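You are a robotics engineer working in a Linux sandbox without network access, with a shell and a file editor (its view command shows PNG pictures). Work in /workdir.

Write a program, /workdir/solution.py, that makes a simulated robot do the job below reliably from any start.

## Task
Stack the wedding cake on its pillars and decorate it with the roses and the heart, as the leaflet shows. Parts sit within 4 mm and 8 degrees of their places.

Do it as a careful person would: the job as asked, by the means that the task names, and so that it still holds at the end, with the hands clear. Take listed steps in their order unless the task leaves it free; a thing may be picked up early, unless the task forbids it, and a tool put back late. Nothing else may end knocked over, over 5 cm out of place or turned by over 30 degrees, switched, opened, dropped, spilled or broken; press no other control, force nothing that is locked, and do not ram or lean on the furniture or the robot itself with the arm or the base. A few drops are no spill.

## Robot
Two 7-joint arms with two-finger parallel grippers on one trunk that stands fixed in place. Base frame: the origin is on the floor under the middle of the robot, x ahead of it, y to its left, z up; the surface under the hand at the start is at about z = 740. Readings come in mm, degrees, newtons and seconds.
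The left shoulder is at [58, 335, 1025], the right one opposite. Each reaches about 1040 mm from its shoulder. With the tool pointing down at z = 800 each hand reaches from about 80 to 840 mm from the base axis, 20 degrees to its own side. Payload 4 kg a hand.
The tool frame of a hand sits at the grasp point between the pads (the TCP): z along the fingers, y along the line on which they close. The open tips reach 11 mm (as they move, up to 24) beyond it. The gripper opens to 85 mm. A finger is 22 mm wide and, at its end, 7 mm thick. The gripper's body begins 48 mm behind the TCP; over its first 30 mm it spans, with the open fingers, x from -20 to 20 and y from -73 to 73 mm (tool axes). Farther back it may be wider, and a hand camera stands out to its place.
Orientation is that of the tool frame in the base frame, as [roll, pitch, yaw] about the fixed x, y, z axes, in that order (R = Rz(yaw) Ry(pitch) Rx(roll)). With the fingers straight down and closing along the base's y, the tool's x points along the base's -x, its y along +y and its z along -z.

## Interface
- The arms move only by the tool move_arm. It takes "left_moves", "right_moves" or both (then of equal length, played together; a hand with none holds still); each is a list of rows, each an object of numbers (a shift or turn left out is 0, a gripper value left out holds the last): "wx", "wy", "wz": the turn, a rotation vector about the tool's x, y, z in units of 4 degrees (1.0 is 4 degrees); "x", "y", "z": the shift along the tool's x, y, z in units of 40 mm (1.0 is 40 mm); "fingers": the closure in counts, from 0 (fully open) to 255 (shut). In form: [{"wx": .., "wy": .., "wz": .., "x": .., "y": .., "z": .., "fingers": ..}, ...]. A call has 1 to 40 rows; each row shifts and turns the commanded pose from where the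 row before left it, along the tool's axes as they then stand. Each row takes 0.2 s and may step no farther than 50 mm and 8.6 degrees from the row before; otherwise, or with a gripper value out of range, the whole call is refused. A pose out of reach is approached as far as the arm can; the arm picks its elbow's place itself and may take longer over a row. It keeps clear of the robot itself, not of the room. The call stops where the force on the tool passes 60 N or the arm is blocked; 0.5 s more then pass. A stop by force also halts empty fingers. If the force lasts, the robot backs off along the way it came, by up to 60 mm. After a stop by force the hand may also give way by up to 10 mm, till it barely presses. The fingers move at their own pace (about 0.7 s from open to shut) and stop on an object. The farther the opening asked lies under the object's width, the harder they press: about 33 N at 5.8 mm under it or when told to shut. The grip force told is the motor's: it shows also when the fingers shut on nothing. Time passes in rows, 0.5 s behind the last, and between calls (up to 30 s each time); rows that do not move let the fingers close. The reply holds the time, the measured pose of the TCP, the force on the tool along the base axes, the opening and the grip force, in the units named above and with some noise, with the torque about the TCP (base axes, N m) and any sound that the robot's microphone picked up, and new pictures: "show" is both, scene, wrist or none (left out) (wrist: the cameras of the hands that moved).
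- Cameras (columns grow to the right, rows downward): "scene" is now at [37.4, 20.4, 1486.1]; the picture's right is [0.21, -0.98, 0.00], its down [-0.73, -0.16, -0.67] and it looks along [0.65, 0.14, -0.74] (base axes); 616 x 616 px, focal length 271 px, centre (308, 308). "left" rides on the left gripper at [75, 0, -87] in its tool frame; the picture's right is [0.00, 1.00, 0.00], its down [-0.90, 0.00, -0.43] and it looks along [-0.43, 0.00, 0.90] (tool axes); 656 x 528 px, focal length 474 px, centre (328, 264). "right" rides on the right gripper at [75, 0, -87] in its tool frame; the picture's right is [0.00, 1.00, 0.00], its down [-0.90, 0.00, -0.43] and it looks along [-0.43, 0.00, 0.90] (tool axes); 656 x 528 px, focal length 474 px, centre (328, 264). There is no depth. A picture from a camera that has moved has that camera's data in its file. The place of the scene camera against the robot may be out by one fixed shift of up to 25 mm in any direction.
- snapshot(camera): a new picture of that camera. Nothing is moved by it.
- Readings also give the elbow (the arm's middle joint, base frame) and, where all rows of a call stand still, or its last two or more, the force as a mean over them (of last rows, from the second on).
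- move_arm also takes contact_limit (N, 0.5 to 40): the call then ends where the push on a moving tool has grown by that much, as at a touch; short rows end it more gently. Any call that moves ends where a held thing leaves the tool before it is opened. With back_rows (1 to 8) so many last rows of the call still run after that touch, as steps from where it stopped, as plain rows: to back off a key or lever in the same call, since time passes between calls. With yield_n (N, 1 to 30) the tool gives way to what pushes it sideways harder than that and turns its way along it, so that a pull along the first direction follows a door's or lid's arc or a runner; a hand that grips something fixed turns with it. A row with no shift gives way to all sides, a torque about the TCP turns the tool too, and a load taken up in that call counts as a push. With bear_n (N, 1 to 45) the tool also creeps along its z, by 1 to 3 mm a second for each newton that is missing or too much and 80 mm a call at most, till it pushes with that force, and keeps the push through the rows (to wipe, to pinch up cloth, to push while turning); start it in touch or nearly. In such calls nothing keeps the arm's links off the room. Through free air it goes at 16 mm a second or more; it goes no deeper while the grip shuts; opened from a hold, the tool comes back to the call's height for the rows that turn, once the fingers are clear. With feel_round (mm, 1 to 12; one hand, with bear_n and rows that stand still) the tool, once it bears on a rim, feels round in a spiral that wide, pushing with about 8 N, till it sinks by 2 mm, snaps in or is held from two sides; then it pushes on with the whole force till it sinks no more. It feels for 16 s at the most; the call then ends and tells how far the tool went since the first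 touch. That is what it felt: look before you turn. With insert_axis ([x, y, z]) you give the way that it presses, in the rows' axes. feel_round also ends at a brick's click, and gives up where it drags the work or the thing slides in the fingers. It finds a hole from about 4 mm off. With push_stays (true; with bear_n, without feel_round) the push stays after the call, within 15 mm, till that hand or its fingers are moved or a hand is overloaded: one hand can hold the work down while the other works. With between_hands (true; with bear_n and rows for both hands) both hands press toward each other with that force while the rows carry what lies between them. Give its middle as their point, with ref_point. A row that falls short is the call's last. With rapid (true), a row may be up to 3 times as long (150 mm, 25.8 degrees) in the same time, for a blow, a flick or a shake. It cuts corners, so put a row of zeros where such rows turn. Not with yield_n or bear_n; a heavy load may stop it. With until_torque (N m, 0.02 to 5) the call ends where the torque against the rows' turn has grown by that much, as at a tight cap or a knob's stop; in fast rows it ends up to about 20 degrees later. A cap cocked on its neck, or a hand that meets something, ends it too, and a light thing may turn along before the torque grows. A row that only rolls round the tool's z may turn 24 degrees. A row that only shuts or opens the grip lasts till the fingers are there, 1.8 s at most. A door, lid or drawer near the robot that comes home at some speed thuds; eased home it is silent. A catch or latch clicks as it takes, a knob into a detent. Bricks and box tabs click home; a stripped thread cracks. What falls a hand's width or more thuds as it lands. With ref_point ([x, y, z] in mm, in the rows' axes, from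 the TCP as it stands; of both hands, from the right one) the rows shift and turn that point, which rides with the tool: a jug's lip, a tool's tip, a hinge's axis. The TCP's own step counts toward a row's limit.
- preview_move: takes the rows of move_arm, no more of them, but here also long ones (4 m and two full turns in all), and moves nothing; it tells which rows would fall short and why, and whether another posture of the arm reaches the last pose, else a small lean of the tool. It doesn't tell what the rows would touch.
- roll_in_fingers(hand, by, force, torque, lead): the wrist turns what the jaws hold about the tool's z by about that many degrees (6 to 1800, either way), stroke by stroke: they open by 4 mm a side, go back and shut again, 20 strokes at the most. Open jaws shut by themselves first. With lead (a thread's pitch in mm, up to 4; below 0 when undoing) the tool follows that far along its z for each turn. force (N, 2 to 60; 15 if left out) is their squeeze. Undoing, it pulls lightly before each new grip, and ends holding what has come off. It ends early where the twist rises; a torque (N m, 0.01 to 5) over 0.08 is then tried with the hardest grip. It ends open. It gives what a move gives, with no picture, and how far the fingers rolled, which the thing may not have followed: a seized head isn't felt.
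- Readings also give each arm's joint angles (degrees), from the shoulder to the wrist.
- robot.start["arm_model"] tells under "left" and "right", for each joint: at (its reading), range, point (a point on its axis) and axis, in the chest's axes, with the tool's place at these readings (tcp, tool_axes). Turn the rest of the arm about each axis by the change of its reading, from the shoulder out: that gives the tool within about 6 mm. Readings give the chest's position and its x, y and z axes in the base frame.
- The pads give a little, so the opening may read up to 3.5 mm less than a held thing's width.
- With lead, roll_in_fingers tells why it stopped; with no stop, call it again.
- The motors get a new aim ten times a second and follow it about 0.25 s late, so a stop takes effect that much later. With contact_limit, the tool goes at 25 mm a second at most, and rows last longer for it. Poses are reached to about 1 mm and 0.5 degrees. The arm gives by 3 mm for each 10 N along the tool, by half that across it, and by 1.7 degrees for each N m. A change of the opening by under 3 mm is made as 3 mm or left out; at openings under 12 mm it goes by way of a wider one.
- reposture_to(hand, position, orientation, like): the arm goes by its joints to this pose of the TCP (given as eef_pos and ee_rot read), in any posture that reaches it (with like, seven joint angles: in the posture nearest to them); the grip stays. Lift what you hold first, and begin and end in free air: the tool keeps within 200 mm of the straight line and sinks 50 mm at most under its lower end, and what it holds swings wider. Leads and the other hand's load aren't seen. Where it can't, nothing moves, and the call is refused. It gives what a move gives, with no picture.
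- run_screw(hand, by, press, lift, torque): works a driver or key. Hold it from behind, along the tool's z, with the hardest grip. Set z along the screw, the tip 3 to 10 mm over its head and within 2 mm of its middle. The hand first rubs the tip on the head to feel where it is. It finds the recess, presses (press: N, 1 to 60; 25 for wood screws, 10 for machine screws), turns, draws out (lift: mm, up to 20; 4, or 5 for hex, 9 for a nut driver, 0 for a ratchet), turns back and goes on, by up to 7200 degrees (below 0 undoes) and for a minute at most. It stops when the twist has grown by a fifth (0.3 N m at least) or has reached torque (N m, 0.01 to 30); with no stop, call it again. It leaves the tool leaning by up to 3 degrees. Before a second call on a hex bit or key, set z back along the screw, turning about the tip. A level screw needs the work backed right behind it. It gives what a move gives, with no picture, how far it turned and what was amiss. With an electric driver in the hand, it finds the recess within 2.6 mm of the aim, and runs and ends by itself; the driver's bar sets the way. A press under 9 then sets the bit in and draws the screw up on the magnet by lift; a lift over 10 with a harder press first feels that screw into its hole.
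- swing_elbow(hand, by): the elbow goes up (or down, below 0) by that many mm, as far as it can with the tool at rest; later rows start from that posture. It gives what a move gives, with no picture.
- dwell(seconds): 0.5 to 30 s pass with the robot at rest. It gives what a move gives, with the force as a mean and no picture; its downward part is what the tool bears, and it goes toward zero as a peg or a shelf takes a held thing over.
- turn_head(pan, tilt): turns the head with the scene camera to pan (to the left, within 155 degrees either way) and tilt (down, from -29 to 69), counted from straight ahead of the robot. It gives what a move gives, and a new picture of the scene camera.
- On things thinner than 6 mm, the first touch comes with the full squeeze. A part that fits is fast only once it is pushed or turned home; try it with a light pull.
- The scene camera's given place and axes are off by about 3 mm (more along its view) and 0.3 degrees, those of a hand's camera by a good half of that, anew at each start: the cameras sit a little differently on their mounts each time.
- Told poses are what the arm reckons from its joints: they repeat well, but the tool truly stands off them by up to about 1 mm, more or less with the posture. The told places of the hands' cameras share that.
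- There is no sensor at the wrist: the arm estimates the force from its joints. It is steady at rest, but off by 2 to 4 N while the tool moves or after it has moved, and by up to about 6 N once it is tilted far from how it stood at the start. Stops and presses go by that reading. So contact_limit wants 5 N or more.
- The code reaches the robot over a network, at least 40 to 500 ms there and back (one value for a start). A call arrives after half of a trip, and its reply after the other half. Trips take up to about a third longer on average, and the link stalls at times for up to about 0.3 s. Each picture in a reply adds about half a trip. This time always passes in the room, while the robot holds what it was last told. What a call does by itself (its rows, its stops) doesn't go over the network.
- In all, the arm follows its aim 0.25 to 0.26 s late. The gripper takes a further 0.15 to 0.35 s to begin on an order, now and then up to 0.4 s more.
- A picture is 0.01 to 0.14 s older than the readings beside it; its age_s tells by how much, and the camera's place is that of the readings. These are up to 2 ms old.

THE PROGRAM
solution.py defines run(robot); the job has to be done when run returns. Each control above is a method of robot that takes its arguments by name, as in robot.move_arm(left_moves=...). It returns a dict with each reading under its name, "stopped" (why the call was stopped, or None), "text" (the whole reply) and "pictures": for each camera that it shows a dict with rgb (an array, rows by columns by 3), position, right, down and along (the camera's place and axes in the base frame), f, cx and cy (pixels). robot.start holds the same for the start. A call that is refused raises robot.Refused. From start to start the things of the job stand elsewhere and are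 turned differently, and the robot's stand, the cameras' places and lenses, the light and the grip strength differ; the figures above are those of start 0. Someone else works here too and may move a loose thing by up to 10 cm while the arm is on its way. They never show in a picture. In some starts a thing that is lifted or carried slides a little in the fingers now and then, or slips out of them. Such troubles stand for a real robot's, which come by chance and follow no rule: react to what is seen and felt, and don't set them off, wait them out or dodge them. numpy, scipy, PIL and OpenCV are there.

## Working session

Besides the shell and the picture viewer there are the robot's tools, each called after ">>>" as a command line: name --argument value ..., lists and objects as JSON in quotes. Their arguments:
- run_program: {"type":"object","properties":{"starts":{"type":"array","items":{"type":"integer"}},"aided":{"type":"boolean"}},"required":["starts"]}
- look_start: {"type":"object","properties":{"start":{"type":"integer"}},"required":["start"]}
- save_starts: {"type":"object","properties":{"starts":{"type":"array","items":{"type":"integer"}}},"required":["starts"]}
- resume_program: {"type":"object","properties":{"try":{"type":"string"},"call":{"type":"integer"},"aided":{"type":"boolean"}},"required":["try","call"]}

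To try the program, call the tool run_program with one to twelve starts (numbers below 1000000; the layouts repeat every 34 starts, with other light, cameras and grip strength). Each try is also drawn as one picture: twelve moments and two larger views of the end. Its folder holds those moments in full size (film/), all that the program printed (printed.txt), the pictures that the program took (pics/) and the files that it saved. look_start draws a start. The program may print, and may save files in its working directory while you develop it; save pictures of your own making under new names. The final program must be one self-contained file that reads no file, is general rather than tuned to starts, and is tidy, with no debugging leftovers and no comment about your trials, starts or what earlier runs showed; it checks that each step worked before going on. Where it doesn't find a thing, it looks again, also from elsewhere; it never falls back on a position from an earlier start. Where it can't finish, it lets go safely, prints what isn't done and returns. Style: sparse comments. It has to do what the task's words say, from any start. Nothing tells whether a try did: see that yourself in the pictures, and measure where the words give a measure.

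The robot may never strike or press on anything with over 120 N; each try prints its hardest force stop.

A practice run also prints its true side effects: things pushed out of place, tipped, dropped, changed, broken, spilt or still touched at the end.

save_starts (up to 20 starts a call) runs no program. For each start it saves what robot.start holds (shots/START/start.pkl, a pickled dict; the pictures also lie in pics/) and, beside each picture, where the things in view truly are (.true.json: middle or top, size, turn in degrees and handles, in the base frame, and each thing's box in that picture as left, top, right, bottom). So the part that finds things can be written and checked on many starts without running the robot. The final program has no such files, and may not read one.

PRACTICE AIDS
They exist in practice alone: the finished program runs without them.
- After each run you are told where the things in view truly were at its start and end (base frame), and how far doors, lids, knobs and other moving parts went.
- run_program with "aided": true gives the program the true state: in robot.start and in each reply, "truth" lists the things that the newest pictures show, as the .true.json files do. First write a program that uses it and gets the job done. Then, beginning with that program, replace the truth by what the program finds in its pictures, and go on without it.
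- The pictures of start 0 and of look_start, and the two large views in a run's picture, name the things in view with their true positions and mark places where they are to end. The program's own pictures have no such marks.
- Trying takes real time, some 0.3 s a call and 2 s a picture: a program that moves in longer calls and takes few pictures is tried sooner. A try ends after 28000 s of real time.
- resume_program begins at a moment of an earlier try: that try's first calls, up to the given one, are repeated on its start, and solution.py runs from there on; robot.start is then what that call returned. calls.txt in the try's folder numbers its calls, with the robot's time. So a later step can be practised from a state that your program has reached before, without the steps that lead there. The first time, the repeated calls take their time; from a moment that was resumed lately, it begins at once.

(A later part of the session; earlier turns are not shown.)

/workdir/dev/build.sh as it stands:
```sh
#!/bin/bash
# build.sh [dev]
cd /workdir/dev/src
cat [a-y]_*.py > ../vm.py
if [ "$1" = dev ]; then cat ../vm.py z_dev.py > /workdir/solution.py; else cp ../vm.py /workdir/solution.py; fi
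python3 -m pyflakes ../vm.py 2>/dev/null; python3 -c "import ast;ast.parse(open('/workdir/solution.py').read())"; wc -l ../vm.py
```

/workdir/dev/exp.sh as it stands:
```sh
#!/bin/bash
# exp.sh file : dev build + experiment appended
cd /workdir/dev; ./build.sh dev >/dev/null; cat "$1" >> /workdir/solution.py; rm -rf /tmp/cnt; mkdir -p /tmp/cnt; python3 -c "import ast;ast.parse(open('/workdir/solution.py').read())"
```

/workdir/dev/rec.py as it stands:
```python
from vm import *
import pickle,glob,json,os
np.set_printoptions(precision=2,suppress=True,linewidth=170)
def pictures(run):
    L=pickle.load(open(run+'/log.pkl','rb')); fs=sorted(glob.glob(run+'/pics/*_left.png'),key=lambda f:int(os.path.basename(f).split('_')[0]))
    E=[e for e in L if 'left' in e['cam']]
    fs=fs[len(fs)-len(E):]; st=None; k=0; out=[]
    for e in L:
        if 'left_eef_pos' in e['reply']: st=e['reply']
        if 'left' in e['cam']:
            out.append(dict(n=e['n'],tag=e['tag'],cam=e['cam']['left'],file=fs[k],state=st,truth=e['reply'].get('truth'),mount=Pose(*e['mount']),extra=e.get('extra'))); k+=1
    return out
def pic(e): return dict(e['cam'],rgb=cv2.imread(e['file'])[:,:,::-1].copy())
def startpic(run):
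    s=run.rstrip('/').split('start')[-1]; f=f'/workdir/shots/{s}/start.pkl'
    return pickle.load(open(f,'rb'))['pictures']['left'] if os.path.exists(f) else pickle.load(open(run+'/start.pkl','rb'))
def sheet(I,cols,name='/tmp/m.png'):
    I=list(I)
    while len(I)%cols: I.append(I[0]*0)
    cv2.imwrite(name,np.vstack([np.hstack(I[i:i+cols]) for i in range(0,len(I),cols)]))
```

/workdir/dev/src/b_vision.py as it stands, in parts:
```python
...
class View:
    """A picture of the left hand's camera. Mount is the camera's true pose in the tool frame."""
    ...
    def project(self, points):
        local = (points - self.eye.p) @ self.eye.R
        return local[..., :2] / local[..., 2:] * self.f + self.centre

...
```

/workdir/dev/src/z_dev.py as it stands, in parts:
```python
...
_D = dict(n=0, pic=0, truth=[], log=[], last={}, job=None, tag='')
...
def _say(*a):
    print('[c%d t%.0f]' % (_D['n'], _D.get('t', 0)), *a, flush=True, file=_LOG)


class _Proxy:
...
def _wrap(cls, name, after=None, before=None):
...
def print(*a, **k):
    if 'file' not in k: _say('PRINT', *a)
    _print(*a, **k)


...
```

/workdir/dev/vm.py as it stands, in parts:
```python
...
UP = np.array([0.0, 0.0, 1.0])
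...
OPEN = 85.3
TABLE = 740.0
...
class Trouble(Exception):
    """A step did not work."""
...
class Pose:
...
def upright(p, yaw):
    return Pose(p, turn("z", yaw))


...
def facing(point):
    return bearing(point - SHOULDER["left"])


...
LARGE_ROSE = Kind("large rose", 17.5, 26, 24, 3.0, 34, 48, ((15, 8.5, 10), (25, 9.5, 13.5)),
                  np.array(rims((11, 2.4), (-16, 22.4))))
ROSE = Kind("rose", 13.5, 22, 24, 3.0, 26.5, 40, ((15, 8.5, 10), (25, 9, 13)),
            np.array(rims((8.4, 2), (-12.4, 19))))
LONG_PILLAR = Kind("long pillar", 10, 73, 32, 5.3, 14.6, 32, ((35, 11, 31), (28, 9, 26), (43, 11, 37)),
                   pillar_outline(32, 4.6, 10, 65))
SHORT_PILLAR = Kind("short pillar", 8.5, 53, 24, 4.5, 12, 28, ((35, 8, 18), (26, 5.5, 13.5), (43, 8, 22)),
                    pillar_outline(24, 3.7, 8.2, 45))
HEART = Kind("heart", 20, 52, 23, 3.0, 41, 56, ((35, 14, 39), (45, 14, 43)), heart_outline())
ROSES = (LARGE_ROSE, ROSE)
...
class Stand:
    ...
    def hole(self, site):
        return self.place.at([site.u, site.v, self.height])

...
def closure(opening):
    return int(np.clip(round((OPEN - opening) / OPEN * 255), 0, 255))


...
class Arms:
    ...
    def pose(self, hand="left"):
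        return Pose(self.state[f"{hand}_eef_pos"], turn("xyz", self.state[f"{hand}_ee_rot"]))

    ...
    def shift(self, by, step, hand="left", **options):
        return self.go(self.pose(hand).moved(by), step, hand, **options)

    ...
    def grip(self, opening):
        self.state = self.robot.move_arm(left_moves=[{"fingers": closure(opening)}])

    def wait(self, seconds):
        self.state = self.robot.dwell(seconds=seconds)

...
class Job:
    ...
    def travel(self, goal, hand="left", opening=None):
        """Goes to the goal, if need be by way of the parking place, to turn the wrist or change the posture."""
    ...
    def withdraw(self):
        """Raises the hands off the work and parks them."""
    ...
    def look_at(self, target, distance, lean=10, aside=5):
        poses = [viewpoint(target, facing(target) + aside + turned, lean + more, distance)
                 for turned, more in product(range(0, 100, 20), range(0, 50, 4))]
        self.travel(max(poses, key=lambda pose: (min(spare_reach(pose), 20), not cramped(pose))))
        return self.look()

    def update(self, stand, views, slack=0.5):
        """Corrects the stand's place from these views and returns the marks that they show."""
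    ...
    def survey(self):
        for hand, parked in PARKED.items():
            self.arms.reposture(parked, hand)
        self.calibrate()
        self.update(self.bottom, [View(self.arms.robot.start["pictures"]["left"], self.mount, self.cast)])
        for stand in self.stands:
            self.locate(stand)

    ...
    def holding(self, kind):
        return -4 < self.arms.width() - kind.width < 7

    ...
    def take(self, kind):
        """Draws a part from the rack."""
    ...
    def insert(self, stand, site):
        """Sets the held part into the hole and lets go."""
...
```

View /tmp/m.png

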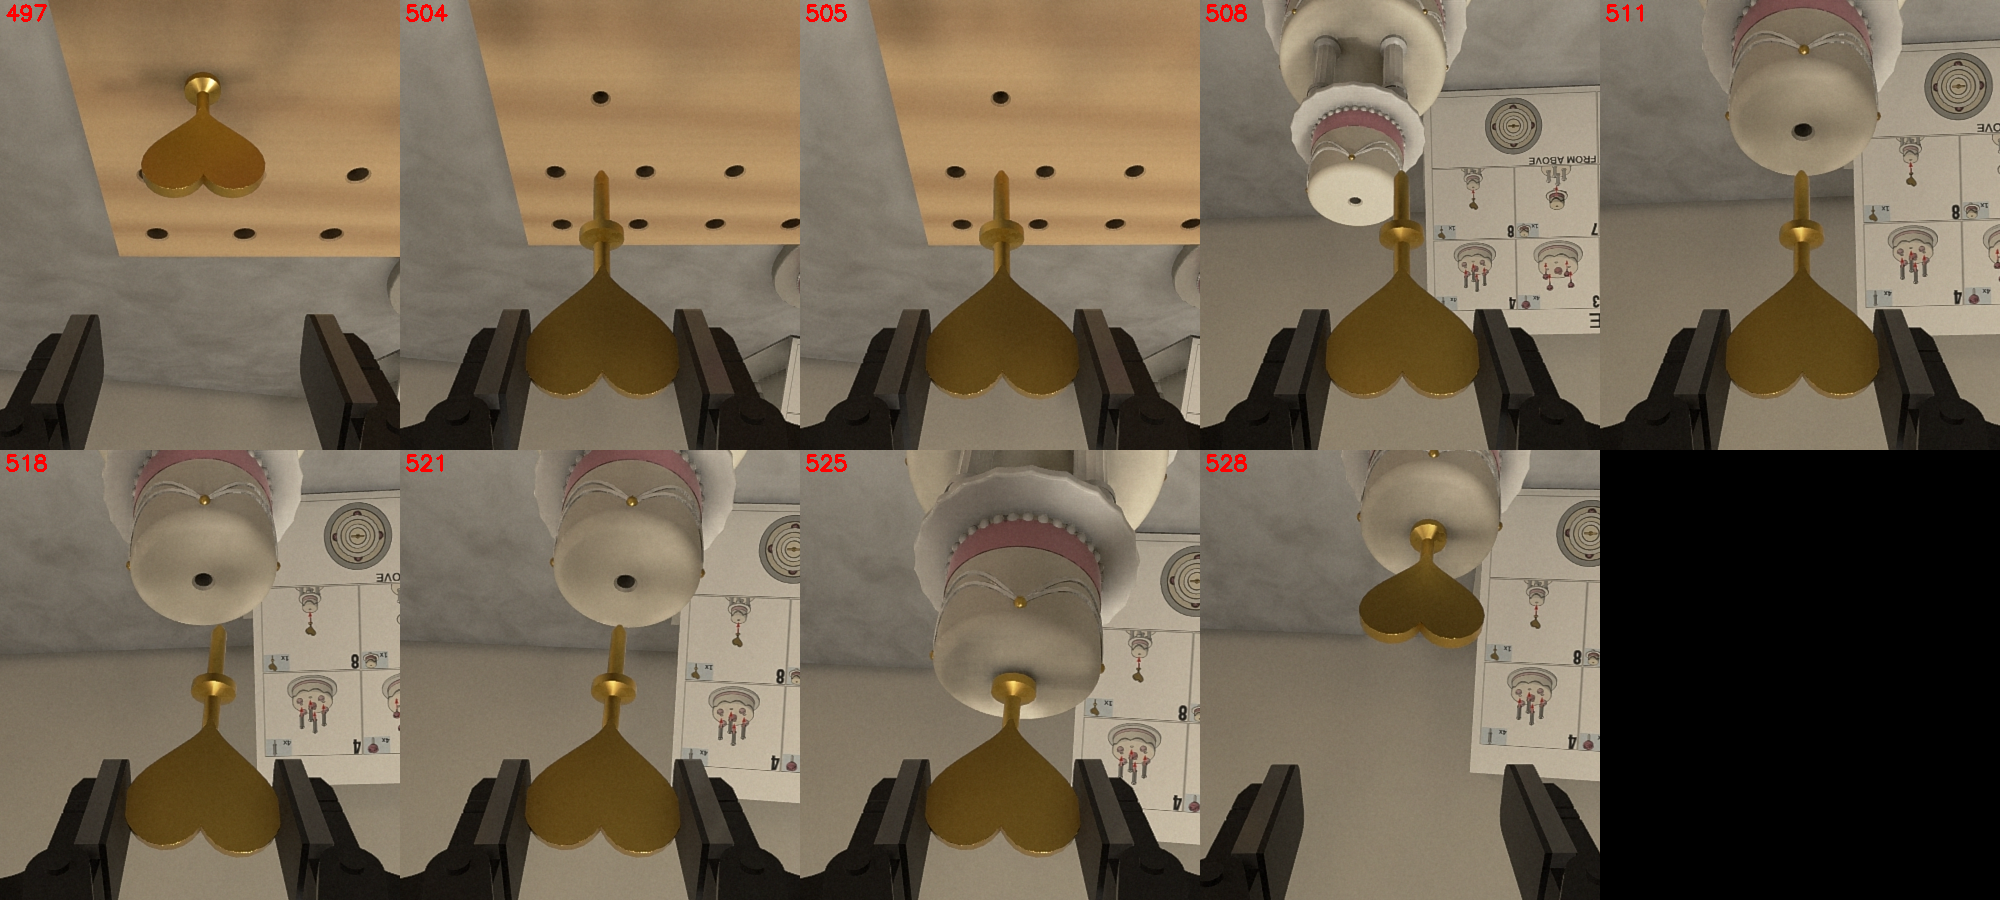

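```bash
cd /workdir/dev; cat > drop.py <<'E'


# practice only: let go of a carried part at a random moment
_R = np.random.default_rng()
_DROP = dict(p=0.3, left=None, most=99, kinds=None, span=(6, 48))
_getattr = _Proxy.__getattr__


def _dropping(s, name):
    call = _getattr(s, name)
    if name != 'move_arm': return call
    def move(**kw):
        job, rows_ = _D['job'], kw.get('left_moves')
        if _DROP['left'] is None or not rows_ or not (job.hold and job.hold.home) or 'fingers' in rows_[0]: return call(**kw)
        if _DROP['left'] >= len(rows_) - 3 or 'contact_limit' in kw:
            _DROP['left'] = max(0, _DROP['left'] - len(rows_) + 2)
            if 'contact_limit' in kw: _DROP['left'] = None
            return call(**kw)
        k, kind = _DROP['left'], job.hold.home.kind
        _DROP['left'] = None; _DROP['most'] -= 1
        rows_ = [dict(r) for r in rows_[:k + 3]]
        rows_[k]['fingers'] = closure(kind.width + 6)
        call(**dict(kw, left_moves=rows_))
        r = call(left_moves=[dict(fingers=closure(kind.width - 6))])
        _say('DROPPED', kind.name, np.array(r['left_eef_pos']), r['left_grip_width'], r.get('heard'))
        return dict(r, stopped='the held thing left the tool')
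    return move


_Proxy.__getattr__ = _dropping


def _arm_drop(job, kind):
    _DROP['left'] = int(_R.integers(*_DROP['span'])) if _R.random() < _DROP['p'] and _DROP['most'] > 0 and (not _DROP['kinds'] or kind.name in _DROP['kinds']) else None


_wrap(Job, 'take', before=_arm_drop)
E
cat drop.py > e2.py; cat >> e2.py <<'E'
_DROP.update(p=1, span=(4, 26))


def _exp(robot):
    job = Job(robot); arms = job.arms
    job.survey()
    B = job.bottom
    plan = [(LARGE_ROSE, 0.4), (ROSE, 0.0), (ROSE, 0.6), (ROSE, 1), (LONG_PILLAR, 0), (LONG_PILLAR, 1), (LONG_PILLAR, .6), (SHORT_PILLAR, 1), (SHORT_PILLAR, .5), (HEART, 1)]
    used = []
    for kind, p in plan:
        _DROP['p'] = p
        sites = [s for s in B.sites if s.kind is (kind if kind in ROSES else LONG_PILLAR) and not s.filled]
        site = sites[_R.integers(len(sites))]
        try:
            job.take(kind)
            if kind in (SHORT_PILLAR, HEART):
                place = upright(B.hole(site) + 130 * UP, facing(B.hole(site)) + 12)
                job.travel(place @ Pose([-90, 0, 0]) @ job.hold.tool); job.travel(place @ job.hold.tool)
                if job.holding(kind): arms.grip(kind.opening); raise Trouble('let go')
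            job.insert(B, site)
        except job.troubles as t:
            if not job.hold: print('skip', t); continue
            spot = np.array([*arms.pose().p[:2], TABLE + 40]); job.hold = None
            arms.shift(50 * UP, 15, opening=OPEN); arms.wait(2)
            _D['tag'] = 'fallen ' + kind.name; _say('==', _D['tag'], spot)
            for dist, lean, aside in ((330, 0, 5), (330, 10, 60)):
                with suppress(*job.troubles): job.look_at(spot, dist, lean, aside)
                _D['log'][-1]['extra'] = dict(spot=spot, stands=[(s.place.p, s.place.R, [x.filled for x in s.sites]) for s in job.stands])
            for t in _D['truth']:
                if t['tilt'] > 8 and 'cake' not in t['name'] and t['centre'][1] < 600 and t['centre'][1] > -330 and t['centre'] not in used:
                    used.append(t['centre']); _say('LIES', t)
    job.withdraw()
_run = _exp
E
./exp.sh e2.py
```

```text
(no output)
```

>>> run_program --starts '[1,4,8,11,16,19]' --aided true

```text
start 1: the program ran to its end; ended at 380 s after 290 calls; force stops 0; side effects: none; picture: runs/029_start1/film.png
truly, at the start (base frame, mm): bottom cake tier middle [641.0, 198.0, 781.0], turned -97.0 degrees; middle cake tier middle [572.0, 417.0, 773.0], turned -88.0 degrees; small cake tier middle [736.0, 405.0, 769.0], turned -71.0 degrees; long pillar middle [667.0, -27.0, 802.0], turned -102.0 degrees; short pillar middle [616.0, -17.0, 796.0], turned -102.0 degrees; sugar rose middle [514.0, 4.0, 781.0], turned -102.0 degrees; long pillar middle [657.0, -76.0, 802.0], turned -102.0 degrees; short pillar middle [606.0, -66.0, 796.0], turned -102.0 degrees; sugar rose middle [504.0, -45.0, 781.0], turned -102.0 degrees; long pillar middle [647.0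, -125.0, 802.0], turned -102.0 degrees; short pillar middle [596.0, -115.0, 796.0], turned -102.0 degrees; sugar rose middle [494.0, -94.0, 781.0], turned -102.0 degrees; long pillar middle [637.0, -174.0, 802.0], turned -102.0 degrees; short pillar middle [586.0, -164.0, 796.0], turned -102.0 degrees; sugar rose middle [484.0, -143.0, 781.0], turned -102.0 degrees; large sugar rose middle [560.0, -31.0, 783.0], turned -102.0 degrees
truly, at the end (base frame, mm): bottom cake tier middle [641.0, 198.0, 781.0], turned -97.0 degrees; middle cake tier middle [572.0, 417.0, 773.0], turned -88.0 degrees; small cake tier middle [736.0, 405.0, 769.0], turned -71.0 degrees; long pillar middle [609.0, 238.0, 843.0], turned -86.0 degrees; short pillar middle [815.0, 104.0, 749.0], turned 166.0 degrees; sugar rose middle [514.0, 4.0, 781.0], turned -102.0 degrees; long pillar middle [681.0, 229.0, 843.0], turned -79.0 degrees; short pillar middle [613.0, 169.0, 829.0], turned -82.0 degrees; sugar rose middle [505.0, 71.0, 749.0], turned -158.0 degrees; long pillar middle [647.0, -125.0, 802.0], turned -102.0 degrees; short pillar middle [596.0, -115.0, 796.0], turned -102.0 degrees; sugar rose middle [599.0, 206.0, 844.0], turned 99.0 degrees; long pillar middle [527.0, 205.0, 758.0], turned 170.0 degrees; short pillar middle [586.0, -164.0, 796.0], turned -102.0 degrees; sugar rose middle [631.0, 129.0, 821.0], turned -134.0 degrees; large sugar rose middle [641.0, 198.0, 823.0], turned -80.0 degrees
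fallen heart

start 4: the program ran to its end; ended at 376 s after 295 calls; force stops 0; side effects: none; picture: runs/029_start4/film.png
truly, at the start (base frame, mm): bottom cake tier middle [663.0, 198.0, 781.0], turned -85.0 degrees; middle cake tier middle [525.0, 434.0, 773.0], turned -92.0 degrees; small cake tier middle [706.0, 383.0, 769.0], turned -97.0 degrees; long pillar middle [636.0, -42.0, 802.0], turned -111.0 degrees; short pillar middle [587.0, -23.0, 796.0], turned -111.0 degrees; sugar rose middle [490.0, 14.0, 781.0], turned -111.0 degrees; long pillar middle [618.0, -89.0, 802.0], turned -111.0 degrees; short pillar middle [569.0, -70.0, 796.0], turned -111.0 degrees; sugar rose middle [472.0, -33.0, 781.0], turned -111.0 degrees; long pillar middle [600.0, -135.0, 802.0], turned -111.0 degrees; short pillar middle [551.0, -117.0, 796.0], turned -111.0 degrees; sugar rose middle [454.0, -80.0, 781.0], turned -111.0 degrees; long pillar middle [582.0, -182.0, 802.0], turned -111.0 degrees; short pillar middle [533.0, -163.0, 796.0], turned -111.0 degrees; sugar rose middle [436.0, -126.0, 781.0], turned -111.0 degrees; large sugar rose middle [530.0, -28.0, 783.0], turned -111.0 degrees
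truly, at the end (base frame, mm): bottom cake tier middle [663.0, 198.0, 781.0], turned -85.0 degrees; middle cake tier middle [525.0, 434.0, 773.0], turned -92.0 degrees; small cake tier middle [706.0, 383.0, 769.0], turned -97.0 degrees; long pillar middle [701.0, 165.0, 843.0], turned -92.0 degrees; short pillar middle [608.0, 303.0, 748.0], turned -62.0 degrees; sugar rose middle [490.0, 14.0, 781.0], turned -111.0 degrees; long pillar middle [696.0, 237.0, 843.0], turned -61.0 degrees; short pillar middle [636.0, 165.0, 831.0], turned 97.0 degrees; sugar rose middle [733.0, 204.0, 821.0], turned -132.0 degrees; long pillar middle [600.0, -135.0, 802.0], turned -111.0 degrees; short pillar middle [551.0, -117.0, 796.0], turned -111.0 degrees; sugar rose middle [594.0, 191.0, 821.0], turned -135.0 degrees; long pillar middle [688.0, 16.0, 750.0], turned -104.0 degrees; short pillar middle [533.0, -163.0, 796.0], turned -111.0 degrees; sugar rose middle [668.0, 128.0, 821.0], turned -134.0 degrees; large sugar rose middle [663.0, 197.0, 823.0], turned -90.0 degrees
fallen heart

start 8: the program ran to its end; ended at 467 s after 303 calls; force stops 0; side effects: none; picture: runs/029_start8/film.png
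truly, at the start (base frame, mm): bottom cake tier middle [589.0, 174.0, 781.0], turned -92.0 degrees; middle cake tier middle [488.0, 408.0, 773.0], turned -72.0 degrees; small cake tier middle [681.0, 369.0, 769.0], turned -103.0 degrees; long pillar middle [591.0, -7.0, 802.0], turned -92.0 degrees; short pillar middle [539.0, -6.0, 796.0], turned -92.0 degrees; sugar rose middle [435.0, -2.0, 781.0], turned -92.0 degrees; long pillar middle [590.0, -57.0, 802.0], turned -92.0 degrees; short pillar middle [538.0, -56.0, 796.0], turned -92.0 degrees; sugar rose middle [434.0, -52.0, 781.0], turned -92.0 degrees; long pillar middle [588.0, -107.0, 802.0], turned -92.0 degrees; short pillar middle [536.0, -106.0, 796.0], turned -92.0 degrees; sugar rose middle [432.0, -102.0, 781.0], turned -92.0 degrees; long pillar middle [586.0, -157.0, 802.0], turned -92.0 degrees; short pillar middle [535.0, -156.0, 796.0], turned -92.0 degrees; sugar rose middle [431.0, -152.0, 781.0], turned -92.0 degrees; large sugar rose middle [486.0, -29.0, 783.0], turned -92.0 degrees
truly, at the end (base frame, mm): bottom cake tier middle [589.0, 174.0, 781.0], turned -92.0 degrees; middle cake tier middle [488.0, 408.0, 773.0], turned -72.0 degrees; small cake tier middle [681.0, 369.0, 769.0], turned -103.0 degrees; long pillar middle [554.0, 212.0, 843.0], turned -91.0 degrees; short pillar middle [497.0, 78.0, 748.0], turned 80.0 degrees; sugar rose middle [591.0, 244.0, 821.0], turned -53.0 degrees; long pillar middle [624.0, 137.0, 843.0], turned -90.0 degrees; short pillar middle [645.0, 185.0, 831.0], turned 47.0 degrees; sugar rose middle [705.0, -75.0, 749.0], turned -151.0 degrees; long pillar middle [588.0, -107.0, 802.0], turned -92.0 degrees; short pillar middle [536.0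, -106.0, 796.0], turned -92.0 degrees; sugar rose middle [519.0, 176.0, 821.0], turned -60.0 degrees; long pillar middle [582.0, -211.0, 750.0], turned 85.0 degrees; short pillar middle [535.0, -156.0, 796.0], turned -92.0 degrees; sugar rose middle [431.0, -152.0, 781.0], turned -92.0 degrees; large sugar rose middle [590.0, 174.0, 823.0], turned -82.0 degrees
fallen heart

start 11: the program ran to its end; ended at 375 s after 288 calls; force stops 0; side effects: none; picture: runs/029_start11/film.png
truly, at the start (base frame, mm): bottom cake tier middle [603.0, 185.0, 781.0], turned -77.0 degrees; middle cake tier middle [541.0, 444.0, 773.0], turned -94.0 degrees; small cake tier middle [737.0, 420.0, 769.0], turned -88.0 degrees; long pillar middle [747.0, -50.0, 802.0], turned -103.0 degrees; short pillar middle [696.0, -38.0, 796.0], turned -103.0 degrees; sugar rose middle [595.0, -16.0, 781.0], turned -103.0 degrees; long pillar middle [736.0, -99.0, 802.0], turned -103.0 degrees; short pillar middle [685.0, -87.0, 796.0], turned -103.0 degrees; sugar rose middle [584.0, -65.0, 781.0], turned -103.0 degrees; long pillar middle [725.0, -147.0, 802.0], turned -103.0 degrees; short pillar middle [674.0, -136.0, 796.0], turned -103.0 degrees; sugar rose middle [573.0, -113.0, 781.0], turned -103.0 degrees; long pillar middle [714.0, -196.0, 802.0], turned -103.0 degrees; short pillar middle [663.0, -185.0, 796.0], turned -103.0 degrees; sugar rose middle [562.0, -162.0, 781.0], turned -103.0 degrees; large sugar rose middle [640.0, -52.0, 783.0], turned -103.0 degrees
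truly, at the end (base frame, mm): bottom cake tier middle [603.0, 185.0, 781.0], turned -77.0 degrees; middle cake tier middle [541.0, 444.0, 773.0], turned -94.0 degrees; small cake tier middle [737.0, 420.0, 769.0], turned -88.0 degrees; long pillar middle [576.0, 142.0, 843.0], turned -74.0 degrees; short pillar middle [733.0, 99.0, 749.0], turned -37.0 degrees; sugar rose middle [587.0, 253.0, 821.0], turned -74.0 degrees; long pillar middle [633.0, -116.0, 792.0], turned 82.0 degrees; short pillar middle [575.0, 212.0, 831.0], turned -67.0 degrees; sugar rose middle [530.0, 14.0, 753.0], turned -149.0 degrees; long pillar middle [927.0, -167.0, 750.0], turned 55.0 degrees; short pillar middle [674.0, -137.0, 796.0], turned -102.0 degrees; sugar rose middle [394.0, 237.0, 753.0], turned -148.0 degrees; long pillar middle [714.0, -196.0, 802.0], turned -103.0 degrees; short pillar middle [663.0, -185.0, 796.0], turned -103.0 degrees; sugar rose middle [562.0, -162.0, 781.0], turned -103.0 degrees; large sugar rose middle [603.0, 185.0, 823.0], turned -83.0 degrees
fallen heart

start 16: the program ran to its end; ended at 396 s after 286 calls; force stops 0; side effects: none; picture: runs/029_start16/film.png
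truly, at the start (base frame, mm): bottom cake tier middle [592.0, 196.0, 781.0], turned -93.0 degrees; middle cake tier middle [580.0, 445.0, 773.0], turned -101.0 degrees; small cake tier middle [730.0, 385.0, 769.0], turned -90.0 degrees; long pillar middle [539.0, 21.0, 802.0], turned -70.0 degrees; short pillar middle [490.0, 4.0, 796.0], turned -70.0 degrees; sugar rose middle [392.0, -32.0, 781.0], turned -70.0 degrees; long pillar middle [556.0, -26.0, 802.0], turned -70.0 degrees; short pillar middle [507.0, -43.0, 796.0], turned -70.0 degrees; sugar rose middle [409.0, -79.0, 781.0], turned -70.0 degrees; long pillar middle [573.0, -73.0, 802.0], turned -70.0 degrees; short pillar middle [524.0, -90.0, 796.0], turned -70.0 degrees; sugar rose middle [426.0, -126.0, 781.0], turned -70.0 degrees; long pillar middle [590.0, -120.0, 802.0], turned -70.0 degrees; short pillar middle [541.0, -137.0, 796.0], turned -70.0 degrees; sugar rose middle [443.0, -173.0, 781.0], turned -70.0 degrees; large sugar rose middle [450.0, -38.0, 783.0], turned -70.0 degrees
truly, at the end (base frame, mm): bottom cake tier middle [592.0, 196.0, 781.0], turned -93.0 degrees; middle cake tier middle [580.0, 445.0, 773.0], turned -101.0 degrees; small cake tier middle [730.0, 385.0, 769.0], turned -90.0 degrees; long pillar middle [554.0, 162.0, 843.0], turned -87.0 degrees; short pillar middle [510.0, 0.0, 791.0], turned -120.0 degrees; sugar rose middle [588.0, 126.0, 821.0], turned -44.0 degrees; long pillar middle [627.0, 157.0, 843.0], turned -92.0 degrees; short pillar middle [467.0, 219.0, 753.0], turned -99.0 degrees; sugar rose middle [541.0, 207.0, 835.0], turned 148.0 degrees; long pillar middle [573.0, -73.0, 802.0], turned -70.0 degrees; short pillar middle [524.0, -90.0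, 796.0], turned -70.0 degrees; sugar rose middle [485.0, 256.0, 754.0], turned -88.0 degrees; long pillar middle [629.0, 231.0, 843.0], turned -83.0 degrees; short pillar middle [541.0, -137.0, 796.0], turned -70.0 degrees; sugar rose middle [443.0, -173.0, 781.0], turned -70.0 degrees; large sugar rose middle [593.0, 196.0, 823.0], turned -84.0 degrees
fallen heart

start 19: the program ran to its end; ended at 351 s after 295 calls; force stops 0; side effects: none; picture: runs/029_start19/film.png
truly, at the start (base frame, mm): bottom cake tier middle [661.0, 170.0, 781.0], turned -87.0 degrees; middle cake tier middle [564.0, 434.0, 773.0], turned -89.0 degrees; small cake tier middle [713.0, 400.0, 769.0], turned -99.0 degrees; long pillar middle [695.0, -46.0, 802.0], turned -97.0 degrees; short pillar middle [643.0, -40.0, 796.0], turned -97.0 degrees; sugar rose middle [540.0, -28.0, 781.0], turned -97.0 degrees; long pillar middle [689.0, -96.0, 802.0], turned -97.0 degrees; short pillar middle [637.0, -90.0, 796.0], turned -97.0 degrees; sugar rose middle [534.0, -78.0, 781.0], turned -97.0 degrees; long pillar middle [683.0, -145.0, 802.0], turned -97.0 degrees; short pillar middle [632.0, -139.0, 796.0], turned -97.0 degrees; sugar rose middle [528.0, -128.0, 781.0], turned -97.0 degrees; long pillar middle [678.0, -195.0, 802.0], turned -97.0 degrees; short pillar middle [626.0, -189.0, 796.0], turned -97.0 degrees; sugar rose middle [523.0, -177.0, 781.0], turned -97.0 degrees; large sugar rose middle [589.0, -59.0, 783.0], turned -97.0 degrees
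truly, at the end (base frame, mm): bottom cake tier middle [661.0, 170.0, 781.0], turned -87.0 degrees; middle cake tier middle [564.0, 434.0, 773.0], turned -89.0 degrees; small cake tier middle [713.0, 400.0, 769.0], turned -99.0 degrees; long pillar middle [624.0, 203.0, 843.0], turned -85.0 degrees; short pillar middle [692.0, 195.0, 831.0], turned 91.0 degrees; sugar rose middle [658.0, 240.0, 821.0], turned -63.0 degrees; long pillar middle [495.0, 335.0, 750.0], turned -51.0 degrees; sugar rose middle [665.0, 101.0, 821.0], turned -70.0 degrees; long pillar middle [591.0, 30.0, 750.0], turned -134.0 degrees; short pillar middle [632.0, -139.0, 796.0], turned -97.0 degrees; sugar rose middle [731.0, 174.0, 821.0], turned -59.0 degrees; long pillar middle [678.0, -195.0, 802.0], turned -97.0 degrees; short pillar middle [626.0, -189.0, 796.0], turned -97.0 degrees; sugar rose middle [523.0, -177.0, 781.0], turned -97.0 degrees; large sugar rose middle [671.0, 173.0, 838.0], turned -69.0 degrees; heart topper middle [700.0, 136.0, 836.0], turned -96.0 degrees
fallen heart
```

```bash
cd /workdir/dev; grep -h "DROPPED\|LIES" ../runs/029_start{1,11}/dev.txt | sed "s/'name'://; s/'centre'://; s/\.0//g" | cut -c1-170; python3 - <<'E'
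from rec import *
I=[]
for run in sorted(glob.glob('../runs/029*')):
  E=[e for e in pictures(run) if e['extra']]
  for e in E[0::2]:
    im=cv2.imread(e['file'])[:400]; im=cv2.resize(im,None,fx=.6,fy=.6,interpolation=cv2.INTER_AREA); cv2.putText(im,run[17:]+' '+str(e['n'])+' '+e['tag'][7:],(5,15),0,.5,(0,0,255),2); I.append(im)
print(len(I)); sheet(I[:30],5)
E
```

```text
[c95 t114] DROPPED rose [609.9 195.  930.9] 20.4 None
[c103 t124] LIES { 'sugar rose',  [600, 204, 845], 'size': [27, 27, 46], 'yaw': 98, 'tilt': 144, 'foot_top_z': [815, 874]}
[c120 t144] DROPPED rose [519.9 142.1 922.4] 20.8 None
[c128 t155] LIES { 'sugar rose',  [505, 71, 749], 'size': [27, 27, 46], 'yaw': -158, 'tilt': 69, 'foot_top_z': [724, 774]}
[c172 t218] DROPPED long pillar [522.9 185.6 967.2] 9.6 None
[c180 t229] LIES { 'sugar rose',  [599, 206, 844], 'size': [27, 27, 46], 'yaw': 99, 'tilt': 143, 'foot_top_z': [814, 874]}
[c180 t229] LIES { 'long pillar',  [527, 205, 758], 'size': [20, 20, 105], 'yaw': 170, 'tilt': 101, 'foot_top_z': [736, 780]}
[c234 t303] LIES { 'short pillar',  [678, 160, 831], 'size': [17, 17, 77], 'yaw': -101, 'tilt': 90, 'foot_top_z': [819, 842]}
[c261 t338] LIES { 'short pillar',  [815, 104, 749], 'size': [17, 17, 77], 'yaw': 166, 'tilt': 90, 'foot_top_z': [739, 758]}
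[c261 t338] LIES { 'short pillar',  [613, 169, 829], 'size': [17, 17, 77], 'yaw': -82, 'tilt': 87, 'foot_top_z': [817, 841]}
[c278 t361] DROPPED heart [552.   83.6 981.3] 35.6 None
[c95 t114] DROPPED rose [496.4  71.6 917.9] 20.1 None
[c103 t124] LIES { 'sugar rose',  [530, 14, 753], 'size': [27, 27, 46], 'yaw': -149, 'tilt': 88, 'foot_top_z': [733, 773]}
[c120 t145] DROPPED rose [453.6 146.1 928.1] 20.5 None
[c128 t155] LIES { 'sugar rose',  [394, 237, 753], 'size': [27, 27, 46], 'yaw': -148, 'tilt': 88, 'foot_top_z': [734, 773]}
[c172 t219] DROPPED long pillar [574.9 -87.1 973.2] 8.7 None
[c180 t229] LIES { 'long pillar',  [633, -116, 792], 'size': [20, 20, 105], 'yaw': 82, 'tilt': 90, 'foot_top_z': [779, 804]}
[c197 t254] DROPPED long pillar [637.4 -66.5 967.7] 9.1 None
[c205 t264] LIES { 'long pillar',  [927, -167, 750], 'size': [20, 20, 105], 'yaw': 55, 'tilt': 90, 'foot_top_z': [736, 764]}
[c222 t285] DROPPED short pillar [578.7  66.8 937.3] 5.3 None
[c230 t296] LIES { 'short pillar',  [733, 99, 749], 'size': [17, 17, 77], 'yaw': -37, 'tilt': 90, 'foot_top_z': [737, 760]}
[c257 t331] LIES { 'short pillar',  [575, 212, 831], 'size': [17, 17, 77], 'yaw': -67, 'tilt': 90, 'foot_top_z': [820, 841]}
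[c276 t357] DROPPED heart [ 638.1  157.3 1002.3] 35.3 None
34
```

View /tmp/m.png

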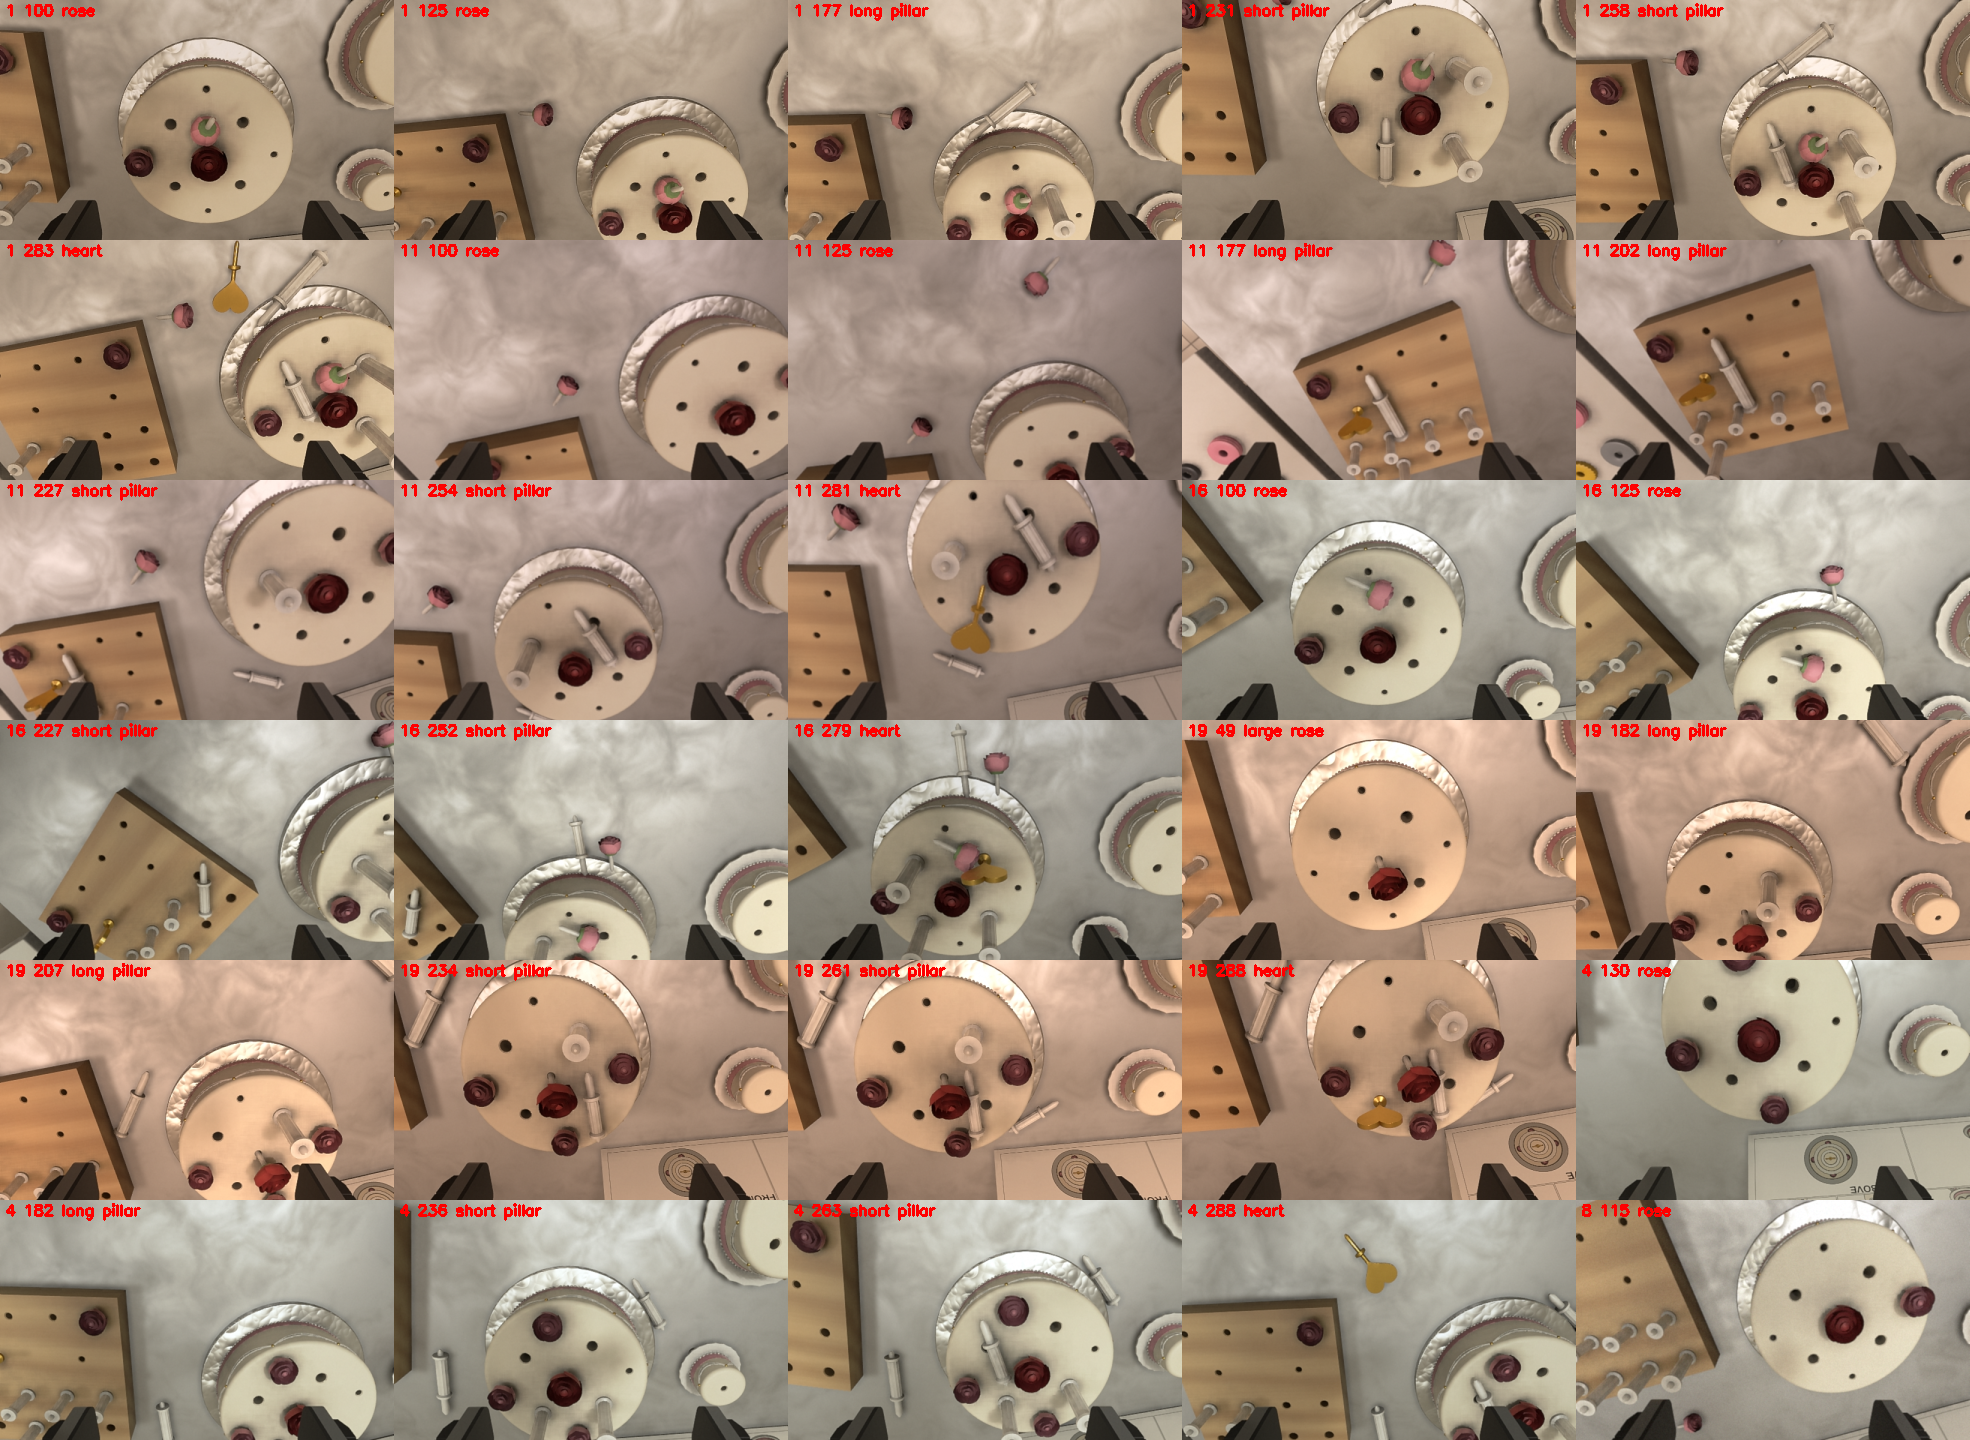

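```bash
cd /workdir/dev; python3 - <<'E'
from rec import *
print(cv2.__version__, hasattr(cv2,'createLineSegmentDetector'))
I=[]
def crop(run,n,name,k=0):
    e=[e for e in pictures('../runs/029_start%d'%run) if e['extra'] and e['n']>=n][0]
    v=View(pic(e),e['mount'],0); T=[t for t in e['truth'] if t['name']==name and t['tilt']>8]
    if len(T)<=k: return
    x,y=v.project(np.array(T[k]['centre'])).astype(int); im=cv2.copyMakeBorder(cv2.imread(e['file']),100,100,100,100,0)
    r=95 if 'long' in name else 70 if 'rose' not in name else 48
    I.append(cv2.resize(im[y+100-r:y+100+r,x+100-r:x+100+r],(380,380),interpolation=cv2.INTER_CUBIC))
for a in [(1,177,'long pillar'),(11,177,'long pillar'),(19,207,'long pillar'),(11,254,'short pillar'),(16,252,'short pillar'),(1,125,'sugar rose'),(1,125,'sugar rose',1),(11,100,'sugar rose'),(16,100,'sugar rose'),(19,49,'large sugar rose')]: crop(*a)
sheet(I,5)
E
```

```text
4.12.0 TrueTraceback (most recent call last):
  File "<stdin>", line 11, in <module>
  File "<stdin>", line 10, in crop
cv2.error: OpenCV(4.12.0) /io/opencv/modules/imgproc/src/resize.cpp:4208: error: (-215:Assertion failed) !ssize.empty() in function 'resize'
```

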